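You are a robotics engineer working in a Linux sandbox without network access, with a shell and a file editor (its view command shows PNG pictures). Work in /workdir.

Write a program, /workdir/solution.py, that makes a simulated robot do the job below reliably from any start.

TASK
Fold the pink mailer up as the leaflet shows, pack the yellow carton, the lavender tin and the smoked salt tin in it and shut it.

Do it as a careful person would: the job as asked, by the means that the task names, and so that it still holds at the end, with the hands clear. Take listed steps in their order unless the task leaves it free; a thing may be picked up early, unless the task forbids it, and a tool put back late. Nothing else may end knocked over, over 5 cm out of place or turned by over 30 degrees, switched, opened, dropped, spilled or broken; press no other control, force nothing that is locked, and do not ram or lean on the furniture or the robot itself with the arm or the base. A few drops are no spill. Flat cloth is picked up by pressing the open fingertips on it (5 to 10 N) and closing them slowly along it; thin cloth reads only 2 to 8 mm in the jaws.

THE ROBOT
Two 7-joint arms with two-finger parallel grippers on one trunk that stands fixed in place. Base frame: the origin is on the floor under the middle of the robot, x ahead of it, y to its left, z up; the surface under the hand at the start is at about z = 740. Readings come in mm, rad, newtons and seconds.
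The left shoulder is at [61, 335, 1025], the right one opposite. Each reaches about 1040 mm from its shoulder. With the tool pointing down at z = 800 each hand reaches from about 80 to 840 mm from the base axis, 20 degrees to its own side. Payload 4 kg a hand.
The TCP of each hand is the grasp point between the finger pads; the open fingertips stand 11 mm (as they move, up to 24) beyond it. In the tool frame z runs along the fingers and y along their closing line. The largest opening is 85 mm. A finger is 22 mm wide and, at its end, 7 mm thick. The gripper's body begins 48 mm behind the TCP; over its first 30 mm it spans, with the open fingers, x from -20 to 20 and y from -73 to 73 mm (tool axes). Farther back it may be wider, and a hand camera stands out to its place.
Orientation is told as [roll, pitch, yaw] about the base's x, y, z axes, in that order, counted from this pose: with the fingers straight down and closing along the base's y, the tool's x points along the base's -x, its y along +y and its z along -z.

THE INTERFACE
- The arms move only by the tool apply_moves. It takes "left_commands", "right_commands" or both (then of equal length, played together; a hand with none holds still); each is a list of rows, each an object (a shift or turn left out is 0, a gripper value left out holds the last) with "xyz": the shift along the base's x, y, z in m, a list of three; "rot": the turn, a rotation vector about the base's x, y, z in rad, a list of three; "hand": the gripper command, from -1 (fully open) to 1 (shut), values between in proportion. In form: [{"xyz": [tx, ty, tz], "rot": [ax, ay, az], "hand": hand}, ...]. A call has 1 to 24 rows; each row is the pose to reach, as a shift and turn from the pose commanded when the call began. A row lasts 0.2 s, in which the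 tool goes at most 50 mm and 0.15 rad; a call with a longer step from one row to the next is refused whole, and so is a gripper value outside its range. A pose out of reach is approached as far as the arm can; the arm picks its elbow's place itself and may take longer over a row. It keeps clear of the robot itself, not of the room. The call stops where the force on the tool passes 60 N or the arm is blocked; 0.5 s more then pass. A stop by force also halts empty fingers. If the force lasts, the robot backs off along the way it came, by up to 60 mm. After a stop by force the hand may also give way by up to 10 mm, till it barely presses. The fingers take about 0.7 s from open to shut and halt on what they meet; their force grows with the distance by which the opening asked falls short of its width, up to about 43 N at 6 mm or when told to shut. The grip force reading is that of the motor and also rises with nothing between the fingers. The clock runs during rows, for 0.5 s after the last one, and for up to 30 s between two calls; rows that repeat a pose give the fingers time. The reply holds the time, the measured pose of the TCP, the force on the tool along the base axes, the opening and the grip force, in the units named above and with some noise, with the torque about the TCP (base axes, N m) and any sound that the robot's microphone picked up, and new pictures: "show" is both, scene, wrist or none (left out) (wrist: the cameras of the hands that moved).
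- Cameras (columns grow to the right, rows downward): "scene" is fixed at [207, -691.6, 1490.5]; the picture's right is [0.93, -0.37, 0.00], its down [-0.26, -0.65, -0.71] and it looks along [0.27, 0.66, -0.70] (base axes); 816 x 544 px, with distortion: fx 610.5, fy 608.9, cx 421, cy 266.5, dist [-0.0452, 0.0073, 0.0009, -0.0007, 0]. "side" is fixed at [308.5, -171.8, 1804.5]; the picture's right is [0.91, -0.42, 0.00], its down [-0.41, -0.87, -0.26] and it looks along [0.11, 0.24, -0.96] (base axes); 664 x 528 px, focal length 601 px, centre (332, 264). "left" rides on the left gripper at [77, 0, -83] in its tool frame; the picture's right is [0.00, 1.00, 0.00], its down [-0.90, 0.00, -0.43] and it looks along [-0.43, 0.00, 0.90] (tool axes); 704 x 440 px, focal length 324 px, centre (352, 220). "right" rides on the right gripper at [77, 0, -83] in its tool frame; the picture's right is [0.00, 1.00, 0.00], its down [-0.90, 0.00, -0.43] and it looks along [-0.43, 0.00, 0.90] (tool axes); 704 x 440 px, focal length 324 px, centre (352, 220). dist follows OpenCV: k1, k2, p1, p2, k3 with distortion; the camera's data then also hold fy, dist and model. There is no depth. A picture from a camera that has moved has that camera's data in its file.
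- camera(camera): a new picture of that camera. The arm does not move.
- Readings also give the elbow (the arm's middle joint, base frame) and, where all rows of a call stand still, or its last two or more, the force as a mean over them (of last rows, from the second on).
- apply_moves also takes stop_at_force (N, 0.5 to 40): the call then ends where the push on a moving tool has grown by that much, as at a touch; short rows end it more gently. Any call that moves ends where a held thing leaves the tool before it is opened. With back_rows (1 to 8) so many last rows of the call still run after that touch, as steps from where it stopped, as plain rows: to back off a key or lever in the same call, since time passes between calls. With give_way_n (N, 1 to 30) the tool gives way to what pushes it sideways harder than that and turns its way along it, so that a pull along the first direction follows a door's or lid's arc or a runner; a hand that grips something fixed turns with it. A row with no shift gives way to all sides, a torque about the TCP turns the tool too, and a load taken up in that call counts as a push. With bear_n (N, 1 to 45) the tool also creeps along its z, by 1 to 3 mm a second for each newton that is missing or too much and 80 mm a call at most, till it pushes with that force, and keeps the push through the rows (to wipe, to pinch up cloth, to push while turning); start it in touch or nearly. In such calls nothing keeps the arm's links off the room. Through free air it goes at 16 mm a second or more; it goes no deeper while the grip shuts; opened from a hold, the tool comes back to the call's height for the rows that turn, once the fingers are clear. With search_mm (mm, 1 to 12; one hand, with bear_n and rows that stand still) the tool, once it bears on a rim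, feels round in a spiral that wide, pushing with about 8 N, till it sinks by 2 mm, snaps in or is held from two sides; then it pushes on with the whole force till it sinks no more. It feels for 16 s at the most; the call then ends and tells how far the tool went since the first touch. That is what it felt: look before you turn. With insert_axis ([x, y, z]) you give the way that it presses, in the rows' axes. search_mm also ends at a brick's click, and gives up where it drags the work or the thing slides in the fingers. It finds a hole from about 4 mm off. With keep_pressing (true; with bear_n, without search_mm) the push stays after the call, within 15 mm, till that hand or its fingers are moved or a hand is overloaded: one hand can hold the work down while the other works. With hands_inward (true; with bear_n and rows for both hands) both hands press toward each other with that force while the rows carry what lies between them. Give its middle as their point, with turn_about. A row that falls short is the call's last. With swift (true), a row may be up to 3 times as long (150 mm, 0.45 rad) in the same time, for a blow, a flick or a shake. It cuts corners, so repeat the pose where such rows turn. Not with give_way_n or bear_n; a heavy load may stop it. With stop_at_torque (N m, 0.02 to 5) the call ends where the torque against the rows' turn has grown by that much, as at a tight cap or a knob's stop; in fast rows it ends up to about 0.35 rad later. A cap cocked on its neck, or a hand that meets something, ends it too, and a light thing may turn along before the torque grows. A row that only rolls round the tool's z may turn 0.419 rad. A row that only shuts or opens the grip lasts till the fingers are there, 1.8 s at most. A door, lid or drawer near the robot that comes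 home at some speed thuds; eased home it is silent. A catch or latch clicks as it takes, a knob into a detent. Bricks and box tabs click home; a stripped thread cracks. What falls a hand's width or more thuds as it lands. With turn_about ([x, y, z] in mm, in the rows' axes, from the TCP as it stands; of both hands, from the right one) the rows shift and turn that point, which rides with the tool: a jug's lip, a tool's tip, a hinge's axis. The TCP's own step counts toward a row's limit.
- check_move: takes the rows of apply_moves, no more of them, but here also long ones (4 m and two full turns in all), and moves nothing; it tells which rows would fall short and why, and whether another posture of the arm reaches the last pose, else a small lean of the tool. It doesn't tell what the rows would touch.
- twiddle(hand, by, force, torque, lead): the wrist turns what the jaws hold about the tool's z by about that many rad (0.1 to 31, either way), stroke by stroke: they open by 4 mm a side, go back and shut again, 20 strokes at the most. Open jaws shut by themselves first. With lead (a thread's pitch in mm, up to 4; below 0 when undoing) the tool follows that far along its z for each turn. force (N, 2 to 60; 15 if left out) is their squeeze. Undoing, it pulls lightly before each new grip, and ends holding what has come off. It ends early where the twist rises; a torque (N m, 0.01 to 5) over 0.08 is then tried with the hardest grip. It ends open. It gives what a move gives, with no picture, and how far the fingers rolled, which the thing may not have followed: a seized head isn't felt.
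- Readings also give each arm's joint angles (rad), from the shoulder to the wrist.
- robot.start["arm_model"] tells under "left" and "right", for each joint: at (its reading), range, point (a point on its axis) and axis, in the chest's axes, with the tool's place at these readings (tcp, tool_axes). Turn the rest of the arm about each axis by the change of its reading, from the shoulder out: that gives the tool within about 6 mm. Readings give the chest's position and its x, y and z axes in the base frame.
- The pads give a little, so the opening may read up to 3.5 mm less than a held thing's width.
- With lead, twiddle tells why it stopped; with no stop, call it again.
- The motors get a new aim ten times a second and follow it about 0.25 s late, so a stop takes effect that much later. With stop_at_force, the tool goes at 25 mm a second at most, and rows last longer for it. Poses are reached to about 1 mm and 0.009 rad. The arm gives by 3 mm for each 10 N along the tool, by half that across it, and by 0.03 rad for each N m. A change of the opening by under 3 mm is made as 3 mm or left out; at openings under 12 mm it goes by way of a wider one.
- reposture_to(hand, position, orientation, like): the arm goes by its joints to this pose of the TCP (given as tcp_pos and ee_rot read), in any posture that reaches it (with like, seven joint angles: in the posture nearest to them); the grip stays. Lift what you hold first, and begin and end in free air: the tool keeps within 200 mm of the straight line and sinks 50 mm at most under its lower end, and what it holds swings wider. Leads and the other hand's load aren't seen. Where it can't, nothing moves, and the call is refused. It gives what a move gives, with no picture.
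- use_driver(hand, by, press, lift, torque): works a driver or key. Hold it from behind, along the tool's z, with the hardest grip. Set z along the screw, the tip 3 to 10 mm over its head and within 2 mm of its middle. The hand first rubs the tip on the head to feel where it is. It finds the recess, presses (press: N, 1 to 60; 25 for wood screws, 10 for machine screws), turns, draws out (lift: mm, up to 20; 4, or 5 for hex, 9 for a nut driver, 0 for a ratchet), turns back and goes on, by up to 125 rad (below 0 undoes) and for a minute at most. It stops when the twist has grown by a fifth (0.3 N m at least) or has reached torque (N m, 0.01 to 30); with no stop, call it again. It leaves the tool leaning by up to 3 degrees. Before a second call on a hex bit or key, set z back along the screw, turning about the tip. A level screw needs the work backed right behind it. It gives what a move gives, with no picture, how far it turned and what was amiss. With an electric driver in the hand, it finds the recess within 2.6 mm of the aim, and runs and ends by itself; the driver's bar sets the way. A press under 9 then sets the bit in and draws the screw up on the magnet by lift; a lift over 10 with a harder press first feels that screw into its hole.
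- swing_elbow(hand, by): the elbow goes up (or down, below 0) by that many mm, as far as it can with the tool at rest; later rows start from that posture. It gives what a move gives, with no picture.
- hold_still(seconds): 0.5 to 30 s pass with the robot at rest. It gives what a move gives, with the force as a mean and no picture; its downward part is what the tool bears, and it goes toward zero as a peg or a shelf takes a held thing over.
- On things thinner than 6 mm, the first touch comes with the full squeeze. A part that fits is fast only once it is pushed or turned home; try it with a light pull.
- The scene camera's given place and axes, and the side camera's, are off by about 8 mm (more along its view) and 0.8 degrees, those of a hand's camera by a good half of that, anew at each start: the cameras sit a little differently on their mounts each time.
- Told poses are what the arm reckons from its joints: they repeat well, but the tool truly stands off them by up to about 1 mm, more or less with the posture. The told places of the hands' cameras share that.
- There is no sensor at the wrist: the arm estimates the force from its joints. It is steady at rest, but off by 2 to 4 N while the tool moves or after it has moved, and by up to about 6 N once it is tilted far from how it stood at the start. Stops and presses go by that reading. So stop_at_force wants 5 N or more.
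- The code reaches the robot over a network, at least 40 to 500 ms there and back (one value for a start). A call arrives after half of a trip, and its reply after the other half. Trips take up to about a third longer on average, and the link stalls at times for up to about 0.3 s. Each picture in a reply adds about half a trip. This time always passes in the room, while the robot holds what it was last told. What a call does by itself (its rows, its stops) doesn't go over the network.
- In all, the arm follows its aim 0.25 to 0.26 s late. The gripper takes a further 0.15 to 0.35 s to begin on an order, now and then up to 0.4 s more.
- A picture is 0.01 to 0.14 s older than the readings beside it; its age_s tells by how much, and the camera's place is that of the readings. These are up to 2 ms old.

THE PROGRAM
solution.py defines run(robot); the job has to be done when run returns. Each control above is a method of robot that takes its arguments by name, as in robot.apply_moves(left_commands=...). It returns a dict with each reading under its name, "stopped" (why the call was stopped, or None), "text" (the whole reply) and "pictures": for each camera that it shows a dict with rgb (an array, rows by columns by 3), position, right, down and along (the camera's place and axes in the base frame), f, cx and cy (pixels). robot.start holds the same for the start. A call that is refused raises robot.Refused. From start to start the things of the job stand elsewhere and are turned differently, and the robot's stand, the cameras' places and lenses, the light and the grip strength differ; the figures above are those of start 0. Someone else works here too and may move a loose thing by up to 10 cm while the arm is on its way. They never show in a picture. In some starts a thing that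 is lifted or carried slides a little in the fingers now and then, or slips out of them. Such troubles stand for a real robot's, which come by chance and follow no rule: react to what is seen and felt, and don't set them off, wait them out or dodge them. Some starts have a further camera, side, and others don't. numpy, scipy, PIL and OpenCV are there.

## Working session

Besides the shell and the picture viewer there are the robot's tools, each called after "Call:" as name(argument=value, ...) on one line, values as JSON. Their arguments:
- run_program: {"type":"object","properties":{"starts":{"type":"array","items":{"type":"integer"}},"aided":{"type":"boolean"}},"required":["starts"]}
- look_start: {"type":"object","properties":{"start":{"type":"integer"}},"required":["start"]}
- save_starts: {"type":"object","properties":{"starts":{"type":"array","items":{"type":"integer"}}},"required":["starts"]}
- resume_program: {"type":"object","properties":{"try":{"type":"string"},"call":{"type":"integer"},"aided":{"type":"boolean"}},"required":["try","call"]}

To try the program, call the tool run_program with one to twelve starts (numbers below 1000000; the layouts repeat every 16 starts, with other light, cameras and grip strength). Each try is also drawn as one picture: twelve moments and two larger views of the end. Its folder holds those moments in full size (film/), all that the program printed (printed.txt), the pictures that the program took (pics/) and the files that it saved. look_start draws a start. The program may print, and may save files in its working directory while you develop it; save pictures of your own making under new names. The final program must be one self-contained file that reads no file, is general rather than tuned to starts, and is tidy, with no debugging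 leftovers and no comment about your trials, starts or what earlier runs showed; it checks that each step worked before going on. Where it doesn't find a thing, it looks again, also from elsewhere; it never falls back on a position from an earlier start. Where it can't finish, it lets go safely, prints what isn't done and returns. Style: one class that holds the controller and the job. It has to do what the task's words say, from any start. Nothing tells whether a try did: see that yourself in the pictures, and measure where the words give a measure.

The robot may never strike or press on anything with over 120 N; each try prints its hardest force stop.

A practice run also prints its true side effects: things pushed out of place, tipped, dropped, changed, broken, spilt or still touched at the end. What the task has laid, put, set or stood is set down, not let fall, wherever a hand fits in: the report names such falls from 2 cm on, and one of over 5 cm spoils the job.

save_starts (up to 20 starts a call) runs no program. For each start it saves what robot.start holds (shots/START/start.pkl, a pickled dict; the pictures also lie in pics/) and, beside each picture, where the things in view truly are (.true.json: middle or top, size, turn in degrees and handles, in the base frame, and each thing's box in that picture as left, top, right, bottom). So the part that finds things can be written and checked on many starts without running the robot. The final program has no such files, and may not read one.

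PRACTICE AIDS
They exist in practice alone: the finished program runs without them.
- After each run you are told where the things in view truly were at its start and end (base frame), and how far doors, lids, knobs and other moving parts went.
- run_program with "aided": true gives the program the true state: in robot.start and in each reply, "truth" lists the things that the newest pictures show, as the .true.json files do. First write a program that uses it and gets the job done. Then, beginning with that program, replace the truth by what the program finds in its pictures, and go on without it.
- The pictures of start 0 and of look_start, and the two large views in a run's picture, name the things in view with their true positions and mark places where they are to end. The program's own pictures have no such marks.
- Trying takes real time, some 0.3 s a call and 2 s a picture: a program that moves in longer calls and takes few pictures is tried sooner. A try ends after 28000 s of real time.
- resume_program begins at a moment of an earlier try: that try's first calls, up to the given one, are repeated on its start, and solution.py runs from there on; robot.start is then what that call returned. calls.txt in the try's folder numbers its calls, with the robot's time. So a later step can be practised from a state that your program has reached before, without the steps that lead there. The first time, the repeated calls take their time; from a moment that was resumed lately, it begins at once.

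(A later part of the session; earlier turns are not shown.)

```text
truly, parts that move: pink mailer left back ear turns from 90 (shut) to 0 (open) degrees: 0 at the start, -78.8 to 157.4 on the way, 89.5 at the end; pink mailer left outer wall turns from 90 (shut) to 0 (open) degrees: -0 at the start, -0.1 to 90.4 on the way, 89.6 at the end; pink mailer left wall top turns from 90 (shut) to 0 (open) degrees: 0 at the start, -0.5 to 99.1 on the way, 92.8 at the end; pink mailer left lid wing turns from 90 (shut) to 0 (open) degrees: 0 at the start, 0 to 163.5 on the way, 89 at the end; pink mailer left inner wall turns from 90 (shut) to 0 (open) degrees: 0 at the start, 0 to 109.8 on the way, 86.5 at the end; pink mailer back wall turns from 90 (shut) to 0 (open) degrees: -0 at the start, -0.1 to 163.9 on the way, 91.2 at the end; pink mailer lid turns from 90 (shut) to 0 (open) degrees: -0 at the start, -2.4 to 91.3 on the way, 91.3 at the end; pink mailer left front ear turns from 90 (shut) to 0 (open) degrees: -0 at the start, -52.4 to 157.5 on the way, 89.5 at the end
The mailer is folded, packed and shut.

start 231: the program ran to its end; ended at 430 s after 234 calls; force stops 0; side effects: none; picture: runs/094_start231/film.png
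truly, at the start (base frame, mm): pink mailer middle [497.0, 164.0, 741.0], turned -91.0 degrees; yellow carton middle [622.0, -260.0, 755.0], turned -68.0 degrees; pink mailer inside top [501.0, 163.0, 743.0], turned -91.0 degrees; lavender tin middle [771.0, -200.0, 756.0], turned -68.0 degrees; smoked salt tin middle [697.0, -230.0, 756.0], turned -68.0 degrees; pink mailer back wall middle [582.0, 162.0, 741.0], turned to -0.0 degrees (shut 90.0, open 0.0); pink mailer front wall middle [413.0, 165.0, 741.0], turned to 0.0 degrees (shut 90.0, open 0.0); pink mailer left outer wall middle [500.0, 282.0, 741.0], turned to -0.0 degrees (shut 90.0, open 0.0); pink mailer left back ear middle [583.0, 270.0, 741.0], turned to 0.0 degrees (shut 90.0, open 0.0); pink mailer right outer wall middle [495.0, 45.0, 741.0], turned to -0.0 degrees (shut 90.0, open 0.0); pink mailer right back ear middle [578.0, 53.0, 741.0], turned to 0.0 degrees (shut 90.0, open 0.0); pink mailer left front ear middle [416.0, 274.0, 741.0], turned to -0.0 degrees (shut 90.0, open 0.0); pink mailer left wall top middle [500.0, 316.0, 741.0], turned to 0.0 degrees (shut 90.0, open 0.0); pink mailer lid middle [665.0, 160.0, 741.0], turned to -0.0 degrees (shut 90.0, open 0.0); pink mailer right front ear middle [412.0, 57.0, 741.0], turned to -0.0 degrees (shut 90.0, open 0.0); pink mailer right wall top middle [494.0, 11.0, 741.0], turned to 0.0 degrees (shut 90.0, open 0.0)
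truly, at the end (base frame, mm): pink mailer middle [452.0, 230.0, 741.0], turned -89.0 degrees; yellow carton middle [428.0, 229.0, 754.0], turned 91.0 degrees; pink mailer inside top [456.0, 230.0, 743.0], turned -89.0 degrees; lavender tin middle [469.0, 248.0, 765.0], turned -71.0 degrees; smoked salt tin middle [697.0, -230.0, 756.0], turned -68.0 degrees; pink mailer left lid wing middle [500.0, 330.0, 855.0], turned to 0.5 degrees (shut 90.0, open 0.0); pink mailer right lid wing middle [503.0, 131.0, 855.0], turned to 0.1 degrees (shut 90.0, open 0.0); pink mailer tuck flap middle [495.0, 230.0, 934.0], turned to 1.0 degrees (shut 90.0, open 0.0); pink mailer left wall top middle [451.0, 315.0, 802.0], turned to 93.1 degrees (shut 90.0, open 0.0); pink mailer right wall top middle [453.0, 144.0, 802.0], turned to 91.6 degrees (shut 90.0, open 0.0); pink mailer lid middle [502.0, 230.0, 855.0], turned to 5.7 degrees (shut 90.0, open 0.0); pink mailer left outer wall middle [451.0, 318.0, 772.0], turned to 89.6 degrees (shut 90.0, open 0.0); pink mailer right outer wall middle [453.0, 141.0, 772.0], turned to 89.5 degrees (shut 90.0, open 0.0); pink mailer left front ear middle [420.0, 314.0, 771.0], turned to 89.5 degrees (shut 90.0, open 0.0); pink mailer left inner wall middle [451.0, 311.0, 772.0], turned to 86.2 degrees (shut 90.0, open 0.0); pink mailer right inner wall middle [453.0, 148.0, 772.0], turned to 87.8 degrees (shut 90.0, open 0.0)
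truly, parts that move: pink mailer back wall turns from 90 (shut) to 0 (open) degrees: -0 at the start, -0 to 163.6 on the way, 89.3 at the end; pink mailer front wall turns from 90 (shut) to 0 (open) degrees: 0 at the start, 0 to 160.3 on the way, 90.2 at the end; pink mailer left outer wall turns from 90 (shut) to 0 (open) degrees: -0 at the start, -0 to 90.4 on the way, 89.6 at the end; pink mailer left back ear turns from 90 (shut) to 0 (open) degrees: 0 at the start, -78.8 to 155 on the way, 89.5 at the end; pink mailer right outer wall turns from 90 (shut) to 0 (open) degrees: -0 at the start, -0 to 90.5 on the way, 89.5 at the end; pink mailer right back ear turns from 90 (shut) to 0 (open) degrees: 0 at the start, -78.8 to 153.8 on the way, 89.5 at the end; pink mailer left front ear turns from 90 (shut) to 0 (open) degrees: -0 at the start, -70.2 to 162 on the way, 89.5 at the end; pink mailer left wall top turns from 90 (shut) to 0 (open) degrees: 0 at the start, -0.7 to 99.2 on the way, 93.1 at the end
Not done: packing it, shutting it (the mailer cannot be made out).

start 232: the program ran to its end; ended at 589 s after 266 calls; force stops 0; side effects: none; picture: runs/094_start232/film.png
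truly, at the start (base frame, mm): pink mailer middle [339.0, 149.0, 741.0], turned -75.0 degrees; yellow carton middle [306.0, -183.0, 755.0], turned -163.0 degrees; pink mailer inside top [343.0, 150.0, 743.0], turned -75.0 degrees; lavender tin middle [354.0, -336.0, 756.0], turned -163.0 degrees; smoked salt tin middle [330.0, -260.0, 756.0], turned -163.0 degrees; pink mailer right back ear middle [448.0, 66.0, 741.0], turned to 0.0 degrees (shut 90.0, open 0.0); napkin middle [576.0, -484.0, 757.0], its own corners [[554.0, -485.0, 740.0], [509.0, -557.0, 741.0], [603.0, -486.0, 741.0], [611.0, -360.0, 743.0]], 23% lying open; pink mailer right lid wing middle [527.0, 97.0, 741.0], turned to 0.0 degrees (shut 90.0, open 0.0); pink mailer back wall middle [421.0, 172.0, 741.0], turned to -0.0 degrees (shut 90.0, open 0.0); pink mailer right outer wall middle [370.0, 35.0, 741.0], turned to -0.0 degrees (shut 90.0, open 0.0); pink mailer right wall top middle [379.0, 2.0, 741.0], turned to 0.0 degrees (shut 90.0, open 0.0); pink mailer lid middle [500.0, 193.0, 741.0], turned to -0.0 degrees (shut 90.0, open 0.0); pink mailer right inner wall middle [388.0, -30.0, 741.0], turned to 0.0 degrees (shut 90.0, open 0.0); orange prep tray middle [330.0, -258.0, 745.0], turned -163.0 degrees; pink mailer right front ear middle [287.0, 23.0, 741.0], turned to -0.0 degrees (shut 90.0, open 0.0); pink mailer tuck flap middle [577.0, 214.0, 741.0], turned to -0.0 degrees (shut 90.0, open 0.0)
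truly, at the end (base frame, mm): pink mailer middle [425.0, 231.0, 741.0], turned -91.0 degrees; yellow carton middle [402.0, 233.0, 754.0], turned -92.0 degrees; pink mailer inside top [429.0, 231.0, 743.0], turned -91.0 degrees; lavender tin middle [447.0, 278.0, 755.0], turned -82.0 degrees; smoked salt tin middle [448.0, 213.0, 755.0], turned -94.0 degrees; pink mailer right wall top middle [424.0, 146.0, 803.0], turned to 90.0 degrees (shut 90.0, open 0.0); pink mailer left wall top middle [426.0, 316.0, 802.0], turned to 92.9 degrees (shut 90.0, open 0.0); pink mailer right outer wall middle [424.0, 142.0, 772.0], turned to 89.5 degrees (shut 90.0, open 0.0); pink mailer left outer wall middle [426.0, 320.0, 772.0], turned to 89.6 degrees (shut 90.0, open 0.0); pink mailer right lid wing middle [425.0, 154.0, 778.0], turned to 89.0 degrees (shut 90.0, open 0.0); pink mailer left lid wing middle [427.0, 308.0, 778.0], turned to 89.0 degrees (shut 90.0, open 0.0); pink mailer left front ear middle [396.0, 317.0, 771.0], turned to 89.5 degrees (shut 90.0, open 0.0); pink mailer right inner wall middle [424.0, 150.0, 773.0], turned to 89.3 degrees (shut 90.0, open 0.0); pink mailer right front ear middle [393.0, 146.0, 771.0], turned to 89.5 degrees (shut 90.0, open 0.0); pink mailer left inner wall middle [426.0, 312.0, 772.0], turned to 86.4 degrees (shut 90.0, open 0.0); pink mailer right back ear middle [454.0, 146.0, 770.0], turned to 89.5 degrees (shut 90.0, open 0.0)
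truly, parts that move: pink mailer right back ear turns from 90 (shut) to 0 (open) degrees: 0 at the start, -78.8 to 167.7 on the way, 89.5 at the end; pink mailer right lid wing turns from 90 (shut) to 0 (open) degrees: 0 at the start, -0.2 to 164.2 on the way, 89 at the end; pink mailer back wall turns from 90 (shut) to 0 (open) degrees: -0 at the start, -0.1 to 163.8 on the way, 91.1 at the end; pink mailer right outer wall turns from 90 (shut) to 0 (open) degrees: -0 at the start, -0 to 90.5 on the way, 89.5 at the end; pink mailer right wall top turns from 90 (shut) to 0 (open) degrees: 0 at the start, -0.7 to 98.5 on the way, 90 at the end; pink mailer lid turns from 90 (shut) to 0 (open) degrees: -0 at the start, -2.9 to 91.5 on the way, 91.4 at the end; pink mailer right inner wall turns from 90 (shut) to 0 (open) degrees: 0 at the start, 0 to 110.2 on the way, 89.3 at the end; pink mailer right front ear turns from 90 (shut) to 0 (open) degrees: -0 at the start, -72.8 to 157.7 on the way, 89.5 at the end
The mailer is folded, packed and shut.

start 233: the program ran to its end; ended at 497 s after 266 calls; force stops 0; side effects: none; picture: runs/094_start233/film.png
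truly, at the start (base frame, mm): pink mailer middle [312.0, 215.0, 741.0], turned -99.0 degrees; yellow carton middle [390.0, -310.0, 755.0], turned 2.0 degrees; pink mailer inside top [316.0, 214.0, 743.0], turned -99.0 degrees; lavender tin middle [384.0, -150.0, 756.0], turned 2.0 degrees; smoked salt tin middle [387.0, -230.0, 756.0], turned 2.0 degrees; pink mailer lid middle [477.0, 190.0, 741.0], turned to -0.0 degrees (shut 90.0, open 0.0); pink mailer back wall middle [396.0, 202.0, 741.0], turned to -0.0 degrees (shut 90.0, open 0.0); pink mailer right lid wing middle [463.0, 91.0, 741.0], turned to 0.0 degrees (shut 90.0, open 0.0); pink mailer right back ear middle [377.0, 95.0, 741.0], turned to 0.0 degrees (shut 90.0, open 0.0); orange prep tray middle [387.0, -232.0, 745.0], turned 2.0 degrees; pink mailer tuck flap middle [556.0, 178.0, 741.0], turned to -0.0 degrees (shut 90.0, open 0.0); pink mailer left lid wing middle [493.0, 288.0, 741.0], turned to 0.0 degrees (shut 90.0, open 0.0); pink mailer right outer wall middle [294.0, 97.0, 741.0], turned to -0.0 degrees (shut 90.0, open 0.0); pink mailer left back ear middle [410.0, 310.0, 741.0], turned to 0.0 degrees (shut 90.0, open 0.0); pink mailer right wall top middle [289.0, 64.0, 741.0], turned to 0.0 degrees (shut 90.0, open 0.0); pink mailer right inner wall middle [284.0, 31.0, 741.0], turned to 0.0 degrees (shut 90.0, open 0.0)
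truly, at the end (base frame, mm): pink mailer middle [424.0, 230.0, 741.0], turned -90.0 degrees; yellow carton middle [399.0, 228.0, 754.0], turned 89.0 degrees; pink mailer inside top [428.0, 230.0, 743.0], turned -90.0 degrees; lavender tin middle [445.0, 274.0, 755.0], turned 26.0 degrees; smoked salt tin middle [445.0, 209.0, 755.0], turned 42.0 degrees; pink mailer right wall top middle [424.0, 144.0, 803.0], turned to 90.4 degrees (shut 90.0, open 0.0); pink mailer left wall top middle [424.0, 315.0, 802.0], turned to 92.9 degrees (shut 90.0, open 0.0); pink mailer right outer wall middle [424.0, 141.0, 772.0], turned to 89.5 degrees (shut 90.0, open 0.0); pink mailer left outer wall middle [424.0, 318.0, 772.0], turned to 89.6 degrees (shut 90.0, open 0.0); pink mailer right lid wing middle [425.0, 152.0, 778.0], turned to 89.0 degrees (shut 90.0, open 0.0); pink mailer left lid wing middle [425.0, 307.0, 778.0], turned to 89.0 degrees (shut 90.0, open 0.0); pink mailer right front ear middle [393.0, 144.0, 771.0], turned to 89.5 degrees (shut 90.0, open 0.0); pink mailer left front ear middle [393.0, 315.0, 771.0], turned to 89.5 degrees (shut 90.0, open 0.0); pink mailer right inner wall middle [424.0, 148.0, 772.0], turned to 88.9 degrees (shut 90.0, open 0.0); pink mailer left inner wall middle [424.0, 311.0, 772.0], turned to 86.4 degrees (shut 90.0, open 0.0); pink mailer right back ear middle [453.0, 144.0, 770.0], turned to 89.5 degrees (shut 90.0, open 0.0)
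truly, parts that move: pink mailer lid turns from 90 (shut) to 0 (open) degrees: -0 at the start, -1.7 to 91.3 on the way, 91.3 at the end; pink mailer back wall turns from 90 (shut) to 0 (open) degrees: -0 at the start, -0.1 to 163.9 on the way, 91.2 at the end; pink mailer right lid wing turns from 90 (shut) to 0 (open) degrees: 0 at the start, 0 to 166.1 on the way, 89 at the end; pink mailer right back ear turns from 90 (shut) to 0 (open) degrees: 0 at the start, -78.8 to 168.4 on the way, 89.5 at the end; pink mailer tuck flap turns from 90 (shut) to 0 (open) degrees: -0 at the start, -0 to 125.8 on the way, 88.3 at the end; pink mailer left lid wing turns from 90 (shut) to 0 (open) degrees: 0 at the start, 0 to 164.8 on the way, 89 at the end; pink mailer right outer wall turns from 90 (shut) to 0 (open) degrees: -0 at the start, -0 to 90.4 on the way, 89.5 at the end; pink mailer left back ear turns from 90 (shut) to 0 (open) degrees: 0 at the start, -78.8 to 158.3 on the way, 89.5 at the end
The mailer is folded, packed and shut.

start 234: the program ran to its end; ended at 524 s after 268 calls; force stops 0; side effects: none; picture: runs/094_start234/film.png
truly, at the start (base frame, mm): pink mailer middle [455.0, 150.0, 741.0], turned -110.0 degrees; yellow carton middle [416.0, -212.0, 755.0], turned -107.0 degrees; pink mailer inside top [459.0, 149.0, 743.0], turned -110.0 degrees; lavender tin middle [569.0, -259.0, 756.0], turned -107.0 degrees; smoked salt tin middle [493.0, -235.0, 756.0], turned -107.0 degrees; orange prep tray middle [491.0, -235.0, 745.0], turned -107.0 degrees; pink mailer left back ear middle [570.0, 223.0, 741.0], turned to 0.0 degrees (shut 90.0, open 0.0); pink mailer left outer wall middle [496.0, 262.0, 741.0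], turned to -0.0 degrees (shut 90.0, open 0.0); pink mailer back wall middle [534.0, 121.0, 741.0], turned to -0.0 degrees (shut 90.0, open 0.0); pink mailer left wall top middle [508.0, 294.0, 741.0], turned to 0.0 degrees (shut 90.0, open 0.0); pink mailer left front ear middle [415.0, 281.0, 741.0], turned to -0.0 degrees (shut 90.0, open 0.0); pink mailer left inner wall middle [519.0, 325.0, 741.0], turned to 0.0 degrees (shut 90.0, open 0.0); pink mailer front wall middle [376.0, 179.0, 741.0], turned to 0.0 degrees (shut 90.0, open 0.0); pink mailer left lid wing middle [647.0, 185.0, 741.0], turned to 0.0 degrees (shut 90.0, open 0.0); pink mailer lid middle [612.0, 92.0, 741.0], turned to -0.0 degrees (shut 90.0, open 0.0); pink mailer right back ear middle [495.0, 19.0, 741.0], turned to 0.0 degrees (shut 90.0, open 0.0)
truly, at the end (base frame, mm): pink mailer middle [426.0, 234.0, 741.0], turned -90.0 degrees; yellow carton middle [404.0, 235.0, 754.0], turned -90.0 degrees; pink mailer inside top [430.0, 234.0, 743.0], turned -90.0 degrees; smoked salt tin middle [449.0, 216.0, 755.0], turned -107.0 degrees; pink mailer right wall top middle [426.0, 149.0, 803.0], turned to 90.3 degrees (shut 90.0, open 0.0); pink mailer left wall top middle [426.0, 319.0, 802.0], turned to 92.7 degrees (shut 90.0, open 0.0); pink mailer left outer wall middle [426.0, 322.0, 772.0], turned to 89.6 degrees (shut 90.0, open 0.0); pink mailer right outer wall middle [426.0, 145.0, 772.0], turned to 89.5 degrees (shut 90.0, open 0.0); pink mailer left lid wing middle [427.0, 311.0, 778.0], turned to 89.0 degrees (shut 90.0, open 0.0); pink mailer right lid wing middle [427.0, 157.0, 778.0], turned to 89.0 degrees (shut 90.0, open 0.0); pink mailer left front ear middle [395.0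, 319.0, 771.0], turned to 89.5 degrees (shut 90.0, open 0.0); pink mailer right front ear middle [395.0, 149.0, 771.0], turned to 89.5 degrees (shut 90.0, open 0.0); pink mailer right inner wall middle [426.0, 153.0, 772.0], turned to 89.0 degrees (shut 90.0, open 0.0); pink mailer left inner wall middle [426.0, 315.0, 772.0], turned to 86.6 degrees (shut 90.0, open 0.0); pink mailer left back ear middle [455.0, 319.0, 770.0], turned to 89.5 degrees (shut 90.0, open 0.0); pink mailer right back ear middle [456.0, 149.0, 770.0], turned to 89.5 degrees (shut 90.0, open 0.0)
truly, parts that move: pink mailer left back ear turns from 90 (shut) to 0 (open) degrees: 0 at the start, -78.8 to 159.9 on the way, 89.5 at the end; pink mailer left outer wall turns from 90 (shut) to 0 (open) degrees: -0 at the start, -0 to 90.4 on the way, 89.6 at the end; pink mailer back wall turns from 90 (shut) to 0 (open) degrees: -0 at the start, -0.1 to 163.6 on the way, 91.1 at the end; pink mailer left wall top turns from 90 (shut) to 0 (open) degrees: 0 at the start, -0.6 to 98.8 on the way, 92.7 at the end; pink mailer left front ear turns from 90 (shut) to 0 (open) degrees: -0 at the start, -68.1 to 157.2 on the way, 89.5 at the end; pink mailer left inner wall turns from 90 (shut) to 0 (open) degrees: 0 at the start, 0 to 109.4 on the way, 86.6 at the end; pink mailer front wall turns from 90 (shut) to 0 (open) degrees: 0 at the start, 0 to 159.6 on the way, 89.4 at the end; pink mailer left lid wing turns from 90 (shut) to 0 (open) degrees: 0 at the start, 0 to 165.8 on the way, 89 at the end
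The mailer is folded, packed and shut.

start 235: the program ran to its end; ended at 531 s after 270 calls; force stops 0; side effects: none; picture: runs/094_start235/film.png
truly, at the start (base frame, mm): pink mailer middle [399.0, 276.0, 741.0], turned -90.0 degrees; yellow carton middle [667.0, -112.0, 755.0], turned 92.0 degrees; pink mailer inside top [403.0, 276.0, 743.0], turned -90.0 degrees; lavender tin middle [507.0, -118.0, 756.0], turned 92.0 degrees; smoked salt tin middle [587.0, -115.0, 756.0], turned 92.0 degrees; pink mailer back wall middle [484.0, 277.0, 741.0], turned to -0.0 degrees (shut 90.0, open 0.0); pink mailer lid middle [567.0, 278.0, 741.0], turned to -0.0 degrees (shut 90.0, open 0.0); pink mailer left lid wing middle [566.0, 377.0, 741.0], turned to 0.0 degrees (shut 90.0, open 0.0); pink mailer left back ear middle [481.0, 386.0, 741.0], turned to 0.0 degrees (shut 90.0, open 0.0); pink mailer right lid wing middle [568.0, 178.0, 741.0], turned to 0.0 degrees (shut 90.0, open 0.0); pink mailer right back ear middle [483.0, 168.0, 741.0], turned to 0.0 degrees (shut 90.0, open 0.0); pink mailer tuck flap middle [646.0, 278.0, 741.0], turned to -0.0 degrees (shut 90.0, open 0.0); pink mailer left outer wall middle [398.0, 395.0, 741.0], turned to -0.0 degrees (shut 90.0, open 0.0); orange prep tray middle [589.0, -115.0, 745.0], turned 92.0 degrees; pink mailer right outer wall middle [400.0, 157.0, 741.0], turned to -0.0 degrees (shut 90.0, open 0.0); pink mailer left wall top middle [398.0, 429.0, 741.0], turned to 0.0 degrees (shut 90.0, open 0.0)
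truly, at the end (base frame, mm): pink mailer middle [424.0, 231.0, 741.0], turned -90.0 degrees; yellow carton middle [400.0, 231.0, 754.0], turned 89.0 degrees; pink mailer inside top [428.0, 231.0, 743.0], turned -90.0 degrees; lavender tin middle [445.0, 276.0, 755.0], turned 92.0 degrees; smoked salt tin middle [447.0, 212.0, 755.0], turned 92.0 degrees; pink mailer left wall top middle [424.0, 317.0, 802.0], turned to 92.7 degrees (shut 90.0, open 0.0); pink mailer right wall top middle [424.0, 146.0, 803.0], turned to 90.2 degrees (shut 90.0, open 0.0); pink mailer left outer wall middle [424.0, 320.0, 772.0], turned to 89.6 degrees (shut 90.0, open 0.0); pink mailer right outer wall middle [424.0, 143.0, 772.0], turned to 89.5 degrees (shut 90.0, open 0.0); pink mailer left lid wing middle [425.0, 309.0, 778.0], turned to 89.4 degrees (shut 90.0, open 0.0); pink mailer right lid wing middle [425.0, 154.0, 778.0], turned to 89.0 degrees (shut 90.0, open 0.0); pink mailer left front ear middle [393.0, 316.0, 771.0], turned to 89.5 degrees (shut 90.0, open 0.0); pink mailer right front ear middle [394.0, 146.0, 771.0], turned to 89.5 degrees (shut 90.0, open 0.0); pink mailer left inner wall middle [424.0, 313.0, 772.0], turned to 86.6 degrees (shut 90.0, open 0.0); pink mailer right inner wall middle [424.0, 150.0, 773.0], turned to 89.2 degrees (shut 90.0, open 0.0); pink mailer left back ear middle [453.0, 317.0, 770.0], turned to 89.5 degrees (shut 90.0, open 0.0)
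truly, parts that move: pink mailer back wall turns from 90 (shut) to 0 (open) degrees: -0 at the start, -0.1 to 163.7 on the way, 91.2 at the end; pink mailer lid turns from 90 (shut) to 0 (open) degrees: -0 at the start, -1.7 to 91.3 on the way, 91.3 at the end; pink mailer left lid wing turns from 90 (shut) to 0 (open) degrees: 0 at the start, 0 to 167.2 on the way, 89.4 at the end; pink mailer left back ear turns from 90 (shut) to 0 (open) degrees: 0 at the start, -78.8 to 156.6 on the way, 89.5 at the end; pink mailer right lid wing turns from 90 (shut) to 0 (open) degrees: 0 at the start, -0.1 to 163 on the way, 89 at the end; pink mailer right back ear turns from 90 (shut) to 0 (open) degrees: 0 at the start, -78.8 to 159.7 on the way, 89.5 at the end; pink mailer tuck flap turns from 90 (shut) to 0 (open) degrees: -0 at the start, -0 to 123.9 on the way, 88.3 at the end; pink mailer left outer wall turns from 90 (shut) to 0 (open) degrees: -0 at the start, -0 to 90.4 on the way, 89.6 at the end
The mailer is folded, packed and shut.

start 236: the program ran to its end; ended at 516 s after 266 calls; force stops 0; side effects: none; picture: runs/094_start236/film.png
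truly, at the start (base frame, mm): pink mailer middle [383.0, 133.0, 741.0], turned -62.0 degrees; yellow carton middle [497.0, -393.0, 755.0], turned 28.0 degrees; pink mailer inside top [386.0, 135.0, 743.0], turned -62.0 degrees; lavender tin middle [421.0, -253.0, 756.0], turned 28.0 degrees; smoked salt tin middle [459.0, -323.0, 756.0], turned 28.0 degrees; pink mailer right lid wing middle [578.0, 125.0, 741.0], turned to 0.0 degrees (shut 90.0, open 0.0); pink mailer right back ear middle [508.0, 77.0, 741.0], turned to 0.0 degrees (shut 90.0, open 0.0); pink mailer lid middle [530.0, 212.0, 741.0], turned to -0.0 degrees (shut 90.0, open 0.0); pink mailer back wall middle [457.0, 173.0, 741.0], turned to -0.0 degrees (shut 90.0, open 0.0); pink mailer tuck flap middle [600.0, 250.0, 741.0], turned to -0.0 degrees (shut 90.0, open 0.0); pink mailer right outer wall middle [439.0, 28.0, 741.0], turned to -0.0 degrees (shut 90.0, open 0.0); pink mailer right wall top middle [455.0, -2.0, 741.0], turned to 0.0 degrees (shut 90.0, open 0.0); pink mailer left lid wing middle [483.0, 300.0, 741.0], turned to 0.0 degrees (shut 90.0, open 0.0); orange prep tray middle [460.0, -325.0, 745.0], turned 28.0 degrees; pink mailer left back ear middle [404.0, 268.0, 741.0], turned to 0.0 degrees (shut 90.0, open 0.0); pink mailer right inner wall middle [471.0, -31.0, 741.0], turned to 0.0 degrees (shut 90.0, open 0.0)
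truly, at the end (base frame, mm): pink mailer middle [424.0, 232.0, 741.0], turned -90.0 degrees; yellow carton middle [401.0, 235.0, 754.0], turned 89.0 degrees; pink mailer inside top [428.0, 232.0, 743.0], turned -90.0 degrees; lavender tin middle [445.0, 279.0, 755.0], turned 57.0 degrees; smoked salt tin middle [447.0, 214.0, 755.0], turned 27.0 degrees; pink mailer right wall top middle [424.0, 147.0, 802.0], turned to 90.4 degrees (shut 90.0, open 0.0); pink mailer left wall top middle [424.0, 318.0, 802.0], turned to 92.8 degrees (shut 90.0, open 0.0); pink mailer right outer wall middle [424.0, 144.0, 772.0], turned to 89.5 degrees (shut 90.0, open 0.0); pink mailer right lid wing middle [425.0, 155.0, 778.0], turned to 89.0 degrees (shut 90.0, open 0.0); pink mailer left outer wall middle [424.0, 321.0, 772.0], turned to 89.6 degrees (shut 90.0, open 0.0); pink mailer right front ear middle [393.0, 147.0, 771.0], turned to 89.5 degrees (shut 90.0, open 0.0); pink mailer left lid wing middle [425.0, 310.0, 778.0], turned to 89.0 degrees (shut 90.0, open 0.0); pink mailer right inner wall middle [424.0, 151.0, 772.0], turned to 88.9 degrees (shut 90.0, open 0.0); pink mailer left front ear middle [393.0, 318.0, 771.0], turned to 89.5 degrees (shut 90.0, open 0.0); pink mailer left inner wall middle [424.0, 314.0, 772.0], turned to 86.5 degrees (shut 90.0, open 0.0); pink mailer right back ear middle [453.0, 147.0, 770.0], turned to 89.5 degrees (shut 90.0, open 0.0)
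truly, parts that move: pink mailer right lid wing turns from 90 (shut) to 0 (open) degrees: 0 at the start, -0.4 to 167.9 on the way, 89 at the end; pink mailer right back ear turns from 90 (shut) to 0 (open) degrees: 0 at the start, -78.8 to 172 on the way, 89.5 at the end; pink mailer lid turns from 90 (shut) to 0 (open) degrees: -0 at the start, -2.3 to 91.3 on the way, 91.3 at the end; pink mailer back wall turns from 90 (shut) to 0 (open) degrees: -0 at the start, -0.1 to 163.5 on the way, 91.2 at the end; pink mailer tuck flap turns from 90 (shut) to 0 (open) degrees: -0 at the start, -0 to 125.8 on the way, 88.2 at the end; pink mailer right outer wall turns from 90 (shut) to 0 (open) degrees: -0 at the start, -0 to 90.5 on the way, 89.5 at the end; pink mailer right wall top turns from 90 (shut) to 0 (open) degrees: 0 at the start, -0.6 to 98.9 on the way, 90.4 at the end; pink mailer left lid wing turns from 90 (shut) to 0 (open) degrees: 0 at the start, 0 to 164.2 on the way, 89 at the end
The mailer is folded, packed and shut.

start 237: the program ran to its end; ended at 528 s after 266 calls; force stops 0; side effects: none; picture: runs/094_start237/film.png
truly, at the start (base frame, mm): pink mailer middle [426.0, 306.0, 741.0], turned -57.0 degrees; yellow carton middle [515.0, -32.0, 755.0], turned -97.0 degrees; pink mailer inside top [429.0, 308.0, 743.0], turned -57.0 degrees; lavender tin middle [674.0, -53.0, 756.0], turned -97.0 degrees; smoked salt tin middle [595.0, -42.0, 756.0], turned -97.0 degrees; orange prep tray middle [593.0, -42.0, 745.0], turned -97.0 degrees; pink mailer back wall middle [497.0, 352.0, 741.0], turned to -0.0 degrees (shut 90.0, open 0.0); pink mailer lid middle [566.0, 396.0, 741.0], turned to -0.0 degrees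 (shut 90.0, open 0.0); pink mailer left back ear middle [437.0, 442.0, 741.0], turned to 0.0 degrees (shut 90.0, open 0.0); pink mailer left lid wing middle [513.0, 480.0, 741.0], turned to 0.0 degrees (shut 90.0, open 0.0); pink mailer right back ear middle [555.0, 259.0, 741.0], turned to 0.0 degrees (shut 90.0, open 0.0); pink mailer right lid wing middle [621.0, 313.0, 741.0], turned to 0.0 degrees (shut 90.0, open 0.0); pink mailer right inner wall middle [527.0, 149.0, 741.0], turned to 0.0 degrees (shut 90.0, open 0.0); pink mailer tuck flap middle [633.0, 439.0, 741.0], turned to -0.0 degrees (shut 90.0, open 0.0); pink mailer left outer wall middle [361.0, 405.0, 741.0], turned to -0.0 degrees (shut 90.0, open 0.0); napkin middle [676.0, -334.0, 757.0], its own corners [[654.0, -335.0, 740.0], [608.0, -407.0, 741.0], [703.0, -336.0, 741.0], [711.0, -210.0, 743.0]], 23% lying open
truly, at the end (base frame, mm): pink mailer middle [422.0, 233.0, 741.0], turned -91.0 degrees; yellow carton middle [399.0, 235.0, 754.0], turned -91.0 degrees; pink mailer inside top [426.0, 233.0, 743.0], turned -91.0 degrees; lavender tin middle [445.0, 279.0, 755.0], turned -101.0 degrees; smoked salt tin middle [445.0, 214.0, 755.0], turned -99.0 degrees; pink mailer right wall top middle [421.0, 148.0, 803.0], turned to 89.8 degrees (shut 90.0, open 0.0); pink mailer left wall top middle [424.0, 318.0, 802.0], turned to 93.3 degrees (shut 90.0, open 0.0); pink mailer right outer wall middle [421.0, 144.0, 772.0], turned to 89.5 degrees (shut 90.0, open 0.0); pink mailer left outer wall middle [424.0, 321.0, 772.0], turned to 89.6 degrees (shut 90.0, open 0.0); pink mailer right lid wing middle [422.0, 155.0, 778.0], turned to 89.0 degrees (shut 90.0, open 0.0); pink mailer left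 lid wing middle [424.0, 310.0, 778.0], turned to 89.0 degrees (shut 90.0, open 0.0); pink mailer left front ear middle [393.0, 318.0, 771.0], turned to 89.5 degrees (shut 90.0, open 0.0); pink mailer right inner wall middle [421.0, 152.0, 773.0], turned to 89.5 degrees (shut 90.0, open 0.0); pink mailer right front ear middle [390.0, 148.0, 771.0], turned to 89.5 degrees (shut 90.0, open 0.0); pink mailer left inner wall middle [424.0, 314.0, 772.0], turned to 86.0 degrees (shut 90.0, open 0.0); pink mailer right back ear middle [451.0, 147.0, 770.0], turned to 89.5 degrees (shut 90.0, open 0.0)
truly, parts that move: pink mailer back wall turns from 90 (shut) to 0 (open) degrees: -0 at the start, -0.1 to 163.8 on the way, 91.2 at the end; pink mailer lid turns from 90 (shut) to 0 (open) degrees: -0 at the start, -2.4 to 91.3 on the way, 91.3 at the end; pink mailer left back ear turns from 90 (shut) to 0 (open) degrees: 0 at the start, -78.8 to 161.7 on the way, 90 at the end; pink mailer left lid wing turns from 90 (shut) to 0 (open) degrees: 0 at the start, 0 to 165.8 on the way, 89 at the end; pink mailer right back ear turns from 90 (shut) to 0 (open) degrees: 0 at the start, -78.8 to 170.9 on the way, 89.5 at the end; pink mailer right lid wing turns from 90 (shut) to 0 (open) degrees: 0 at the start, 0 to 165.5 on the way, 89 at the end; pink mailer right inner wall turns from 90 (shut) to 0 (open) degrees: 0 at the start, 0 to 110.5 on the way, 89.5 at the end; pink mailer tuck flap turns from 90 (shut) to 0 (open) degrees: -0 at the start, -0 to 124.6 on the way, 88.3 at the end
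The mailer is folded, packed and shut.

start 238: the program ran to its end; ended at 608 s after 270 calls; force stops 0; side effects: none; picture: runs/094_start238/film.png
truly, at the start (base frame, mm): pink mailer middle [465.0, 305.0, 741.0], turned -155.0 degrees; yellow carton middle [426.0, -188.0, 755.0], turned -18.0 degrees; pink mailer inside top [466.0, 302.0, 743.0], turned -155.0 degrees; lavender tin middle [476.0, -36.0, 756.0], turned -18.0 degrees; smoked salt tin middle [451.0, -112.0, 756.0], turned -18.0 degrees; orange prep tray middle [450.0, -114.0, 745.0], turned -18.0 degrees; pink mailer front wall middle [429.0, 381.0, 741.0], turned to 0.0 degrees (shut 90.0, open 0.0); pink mailer right front ear middle [331.0, 334.0, 741.0], turned to -0.0 degrees (shut 90.0, open 0.0); pink mailer right outer wall middle [357.0, 254.0, 741.0], turned to -0.0 degrees (shut 90.0, open 0.0); pink mailer tuck flap middle [570.0, 82.0, 741.0], turned to -0.0 degrees (shut 90.0, open 0.0); pink mailer back wall middle [501.0, 229.0, 741.0], turned to -0.0 degrees (shut 90.0, open 0.0); pink mailer left front ear middle [527.0, 427.0, 741.0], turned to -0.0 degrees (shut 90.0, open 0.0); pink mailer right wall top middle [326.0, 240.0, 741.0], turned to -0.0 degrees (shut 90.0, open 0.0); pink mailer left outer wall middle [572.0, 356.0, 741.0], turned to -0.0 degrees (shut 90.0, open 0.0); pink mailer right back ear middle [402.0, 184.0, 741.0], turned to 0.0 degrees (shut 90.0, open 0.0); pink mailer right inner wall middle [296.0, 226.0, 741.0], turned to -0.0 degrees (shut 90.0, open 0.0)
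truly, at the end (base frame, mm): pink mailer middle [425.0, 233.0, 741.0], turned -90.0 degrees; yellow carton middle [402.0, 233.0, 754.0], turned 90.0 degrees; pink mailer inside top [429.0, 233.0, 743.0], turned -90.0 degrees; lavender tin middle [449.0, 280.0, 755.0], turned -22.0 degrees; smoked salt tin middle [448.0, 215.0, 755.0], turned -18.0 degrees; pink mailer right wall top middle [426.0, 148.0, 802.0], turned to 91.2 degrees (shut 90.0, open 0.0); pink mailer left wall top middle [425.0, 318.0, 802.0], turned to 94.1 degrees (shut 90.0, open 0.0); pink mailer right outer wall middle [426.0, 144.0, 772.0], turned to 89.5 degrees (shut 90.0, open 0.0); pink mailer left outer wall middle [424.0, 322.0, 772.0], turned to 89.6 degrees (shut 90.0, open 0.0); pink mailer left lid wing middle [425.0, 310.0, 778.0], turned to 89.1 degrees (shut 90.0, open 0.0); pink mailer right lid wing middle [426.0, 158.0, 778.0], turned to 96.0 degrees (shut 90.0, open 0.0); pink mailer right front ear middle [395.0, 148.0, 771.0], turned to 89.5 degrees (shut 90.0, open 0.0); pink mailer right inner wall middle [426.0, 152.0, 772.0], turned to 88.1 degrees (shut 90.0, open 0.0); pink mailer left front ear middle [394.0, 318.0, 771.0], turned to 89.5 degrees (shut 90.0, open 0.0); pink mailer left inner wall middle [425.0, 314.0, 772.0], turned to 85.2 degrees (shut 90.0, open 0.0); pink mailer right back ear middle [455.0, 148.0, 770.0], turned to 89.5 degrees (shut 90.0, open 0.0)
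truly, parts that move: pink mailer front wall turns from 90 (shut) to 0 (open) degrees: 0 at the start, 0 to 159 on the way, 89.2 at the end; pink mailer right front ear turns from 90 (shut) to 0 (open) degrees: -0 at the start, -65.8 to 159 on the way, 89.5 at the end; pink mailer right outer wall turns from 90 (shut) to 0 (open) degrees: -0 at the start, -0 to 90.4 on the way, 89.5 at the end; pink mailer tuck flap turns from 90 (shut) to 0 (open) degrees: -0 at the start, -0 to 123.9 on the way, 88.3 at the end; pink mailer back wall turns from 90 (shut) to 0 (open) degrees: -0 at the start, -0.1 to 163.8 on the way, 91.2 at the end; pink mailer left front ear turns from 90 (shut) to 0 (open) degrees: -0 at the start, -65.8 to 157.7 on the way, 89.5 at the end; pink mailer right wall top turns from 90 (shut) to 0 (open) degrees: -0 at the start, -0.6 to 99 on the way, 91.2 at the end; pink mailer left outer wall turns from 90 (shut) to 0 (open) degrees: -0 at the start, -0.1 to 90.4 on the way, 89.6 at the end
The mailer is folded, packed and shut.

start 239: the program ran to its end; ended at 606 s after 277 calls; force stops 1, the hardest at 60 N; side effects: none; picture: runs/094_start239/film.png
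truly, at the start (base frame, mm): pink mailer middle [440.0, 183.0, 741.0], turned -78.0 degrees; yellow carton middle [488.0, -304.0, 755.0], turned 7.0 degrees; pink mailer inside top [444.0, 184.0, 743.0], turned -78.0 degrees; lavender tin middle [468.0, -146.0, 756.0], turned 7.0 degrees; smoked salt tin middle [478.0, -225.0, 756.0], turned 7.0 degrees; pink mailer back wall middle [523.0, 201.0, 741.0], turned to -0.0 degrees (shut 90.0, open 0.0); pink mailer left back ear middle [499.0, 307.0, 741.0], turned to 0.0 degrees (shut 90.0, open 0.0); pink mailer lid middle [604.0, 218.0, 741.0], turned to -0.0 degrees (shut 90.0, open 0.0); pink mailer left outer wall middle [415.0, 300.0, 741.0], turned to -0.0 degrees (shut 90.0, open 0.0); pink mailer left lid wing middle [583.0, 315.0, 741.0], turned to 0.0 degrees (shut 90.0, open 0.0); pink mailer right back ear middle [544.0, 94.0, 741.0], turned to 0.0 degrees (shut 90.0, open 0.0); orange prep tray middle [478.0, -227.0, 745.0], turned 7.0 degrees; pink mailer left wall top middle [408.0, 333.0, 741.0], turned to 0.0 degrees (shut 90.0, open 0.0); pink mailer front wall middle [358.0, 166.0, 741.0], turned to 0.0 degrees (shut 90.0, open 0.0); pink mailer right outer wall middle [465.0, 67.0, 741.0], turned to -0.0 degrees (shut 90.0, open 0.0); pink mailer right lid wing middle [625.0, 121.0, 741.0], turned to 0.0 degrees (shut 90.0, open 0.0)
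truly, at the end (base frame, mm): pink mailer middle [425.0, 228.0, 741.0], turned -90.0 degrees; yellow carton middle [399.0, 227.0, 754.0], turned 89.0 degrees; pink mailer inside top [429.0, 228.0, 743.0], turned -90.0 degrees; lavender tin middle [447.0, 273.0, 755.0], turned 14.0 degrees; smoked salt tin middle [448.0, 207.0, 755.0], turned 7.0 degrees; pink mailer right wall top middle [425.0, 143.0, 802.0], turned to 90.5 degrees (shut 90.0, open 0.0); pink mailer left wall top middle [425.0, 313.0, 802.0], turned to 92.7 degrees (shut 90.0, open 0.0); pink mailer right outer wall middle [425.0, 139.0, 772.0], turned to 89.5 degrees (shut 90.0, open 0.0); pink mailer left outer wall middle [425.0, 316.0, 772.0], turned to 89.6 degrees (shut 90.0, open 0.0); pink mailer right lid wing middle [426.0, 150.0, 778.0], turned to 89.0 degrees (shut 90.0, open 0.0); pink mailer left lid wing middle [426.0, 305.0, 778.0], turned to 89.0 degrees (shut 90.0, open 0.0); pink mailer right front ear middle [394.0, 143.0, 771.0], turned to 89.5 degrees (shut 90.0, open 0.0); pink mailer left front ear middle [395.0, 313.0, 771.0], turned to 89.5 degrees (shut 90.0, open 0.0); pink mailer right inner wall middle [425.0, 146.0, 772.0], turned to 88.9 degrees (shut 90.0, open 0.0); pink mailer left inner wall middle [425.0, 309.0, 772.0], turned to 86.6 degrees (shut 90.0, open 0.0); pink mailer right back ear middle [454.0, 143.0, 770.0], turned to 89.5 degrees (shut 90.0, open 0.0)
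truly, parts that move: pink mailer back wall turns from 90 (shut) to 0 (open) degrees: -0 at the start, -0 to 163.7 on the way, 91.2 at the end; pink mailer left back ear turns from 90 (shut) to 0 (open) degrees: 0 at the start, -78.8 to 156.5 on the way, 89.5 at the end; pink mailer lid turns from 90 (shut) to 0 (open) degrees: -0 at the start, -1.5 to 91.3 on the way, 91.3 at the end; pink mailer left outer wall turns from 90 (shut) to 0 (open) degrees: -0 at the start, -0 to 90.4 on the way, 89.6 at the end; pink mailer left lid wing turns from 90 (shut) to 0 (open) degrees: 0 at the start, 0 to 164.1 on the way, 89 at the end; pink mailer right back ear turns from 90 (shut) to 0 (open) degrees: 0 at the start, -78.8 to 154.7 on the way, 89.5 at the end; pink mailer left wall top turns from 90 (shut) to 0 (open) degrees: 0 at the start, -0.7 to 99.2 on the way, 92.7 at the end; pink mailer front wall turns from 90 (shut) to 0 (open) degrees: 0 at the start, 0 to 158.4 on the way, 89.2 at the end
folding the right ears: stopped in row 13 (left hand): the force on the tool passed its limit at 60 N (the readings are from after the stop); the commanded pose is now the measured one
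The mailer is folded, packed and shut.
```

View /workdir/runs/094_start231/film.png

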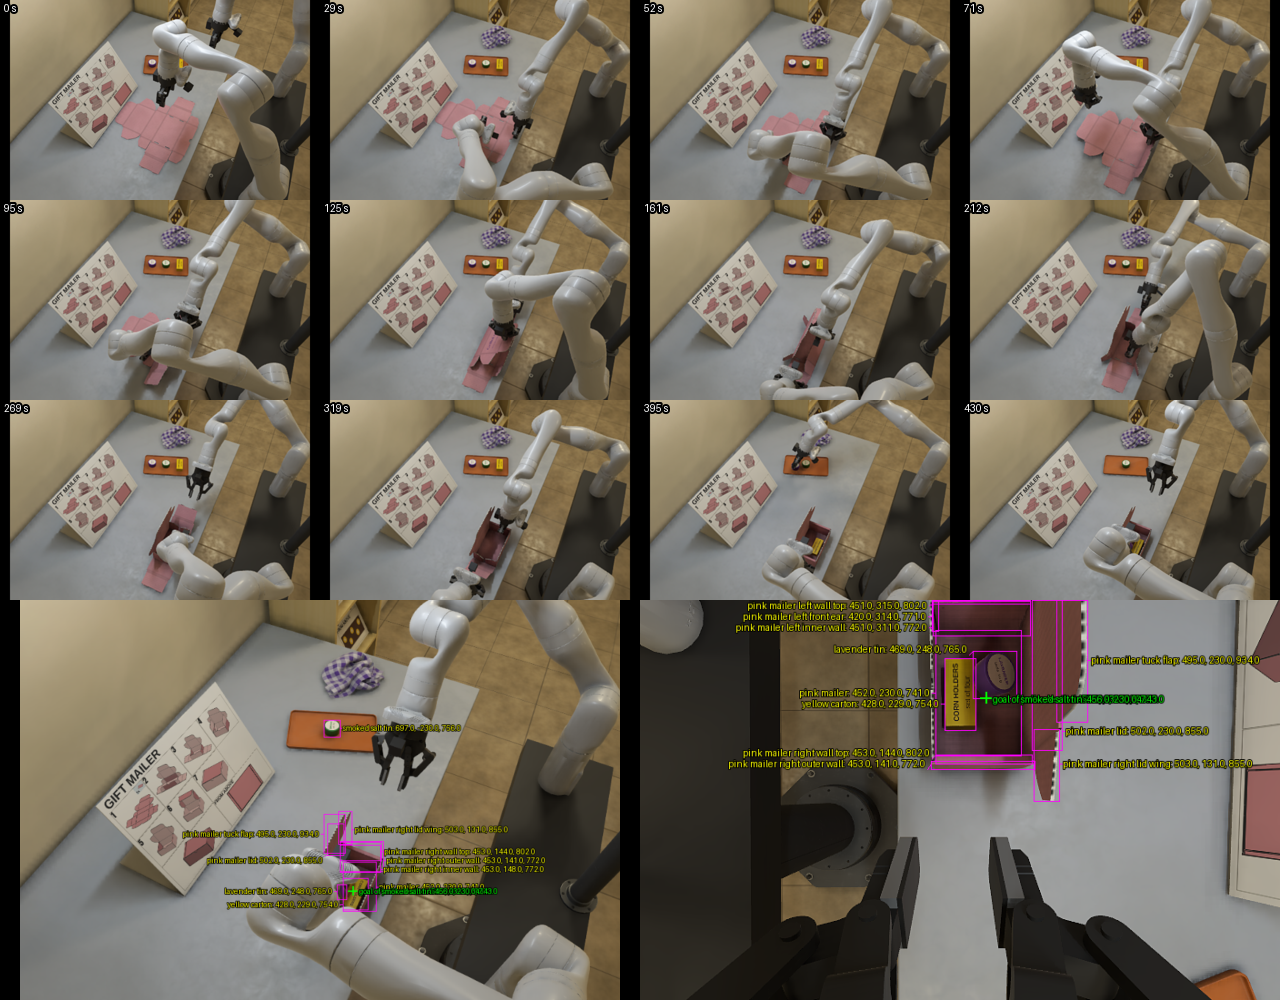

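```bash
cd /workdir; cat runs/094_start231/printed.txt; tail -50 runs/094_start231/calls.txt | cut -c1-200; ls runs/094_start231/pics | grep png | tail -24; cat mont.py; cat rp.py
```

```text
Not done: packing it, shutting it (the mailer cannot be made out).
185 374.1 s apply_moves
186 376.2 s apply_moves
187 377.4 s apply_moves
188 378.7 s apply_moves
189 380.7 s apply_moves
190 383.9 s apply_moves
191 383.9 s camera
192 384.1 s camera
193 384.3 s camera
194 388.7 s apply_moves
195 388.8 s camera
196 390.1 s apply_moves
197 390.1 s camera
198 392.2 s apply_moves
199 392.3 s camera
200 393.6 s apply_moves
201 393.7 s camera
202 394.6 s apply_moves
203 396.8 s apply_moves
204 398.1 s apply_moves
205 399.3 s apply_moves
206 402.9 s apply_moves
207 403.0 s camera
208 405.3 s apply_moves
209 406.7 s apply_moves
210 407.9 s apply_moves
211 409.2 s apply_moves
212 411.8 s apply_moves
213 415.7 s apply_moves
214 415.8 s camera
215 415.9 s camera
216 417.3 s apply_moves
217 417.4 s camera
218 417.5 s camera
219 417.6 s camera
220 417.8 s camera
221 419.5 s apply_moves
222 419.6 s camera
223 419.8 s camera
224 421.3 s apply_moves
225 421.4 s camera
226 421.6 s camera
227 421.7 s camera
228 421.8 s camera
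229 423.6 s apply_moves
230 423.7 s camera
231 423.8 s camera
232 426.5 s apply_moves
233 428.9 s apply_moves
234 430.2 s apply_moves
214_right.png
220_left.png
228_left.png
229_right.png
230_right.png
232_right.png
234_right.png
236_right.png
238_right.png
245_left.png
253_left.png
254_right.png
256_left.png
257_right.png
258_scene.png
259_side.png
261_left.png
262_right.png
264_left.png
265_right.png
266_scene.png
267_side.png
269_left.png
270_right.png
"""python3 mont.py RUN cols item...   item = name[:x0,y0,x1,y1]; tiles scaled to one size"""
import sys,cv2,numpy as np,glob
run,cols=sys.argv[1],int(sys.argv[2]); d=glob.glob('runs/%s*'%run)[0]; W=1400//cols; ims=[]
for it in sys.argv[3:]:
    n,_,c=it.partition(':'); f=(glob.glob('%s/pics/%s.png'%(d,n)) or glob.glob('%s/film/%s*.png'%(d,n)) or glob.glob('%s/%s.png'%(d,n)))[0]; a=cv2.imread(f)
    if c: x0,y0,x1,y1=map(int,c.split(',')); a=a[y0:y1,x0:x1]
    a=cv2.resize(a,(W,int(a.shape[0]*W/a.shape[1])),interpolation=cv2.INTER_CUBIC); cv2.putText(a,n,(4,16),0,.55,(0,255,255),2); ims.append(a)
rows=[]
for i in range(0,len(ims),cols):
    r=ims[i:i+cols]; H=max(a.shape[0] for a in r); r=np.hstack([np.pad(a,((0,H-a.shape[0]),(0,0),(0,0))) for a in r]); rows.append(np.pad(r,((0,0),(0,W*cols-r.shape[1]),(0,0))))
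cv2.imwrite('v/a.png',np.vstack(rows))
"""offline replay of item looks from an unlogged run: view(run, n, cam)"""
import numpy as np,cv2,json,viz
ns={}; exec(open('job.py').read(),ns); globals().update(ns)
np.set_printoptions(precision=1,suppress=True,linewidth=200)
def job(tray):
    j=MailerJob.__new__(MailerJob); j.model=dict.fromkeys(POSE+FOLDS+tuple(MOUNT),0.0); j.model.update(x=425,y=230,yaw=-90); j.tray=np.array(tray,float); j.items={}; j.loose=set(); return j
def view(j,f,cam='right',op=85):
    p=viz.loadpic(f)
    C=np.array([p['right'],p['down'],p['along']]).T; T=np.array([[0,1,0],[-.9026,0,-.4305],[-.4305,0,.9026]]).T
    A=C@np.linalg.inv(T); tcp=np.array(p['position'])-A@[77,0,-83]
    u,_,vt=np.linalg.svd(A); A=u@vt
    o=OTHER[cam]
    j.reply={cam+'_tcp_pos':tcp,cam+'_ee_rot':Rotation.from_matrix(A@TOOL_DOWN).as_euler('xyz'),cam+'_opening':op,cam+'_elbow':[200,-400*SIDES[cam],1400],
      o+'_tcp_pos':[400,-600*SIDES[o],1200],o+'_ee_rot':[0,0,0],o+'_opening':30,o+'_elbow':[200,-400*SIDES[o],1400]}
    v=j.make_view(cam,p); v['rgb']=p['rgb']; v['tcp']=tcp; return v
```

```bash
cd /workdir; python3 mont.py 094_start231 3 228_left 229_right 232_right 234_right 236_right 238_right 245_left 253_left 254_right 256_left 261_left 262_right
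```

```text
(no output)
```

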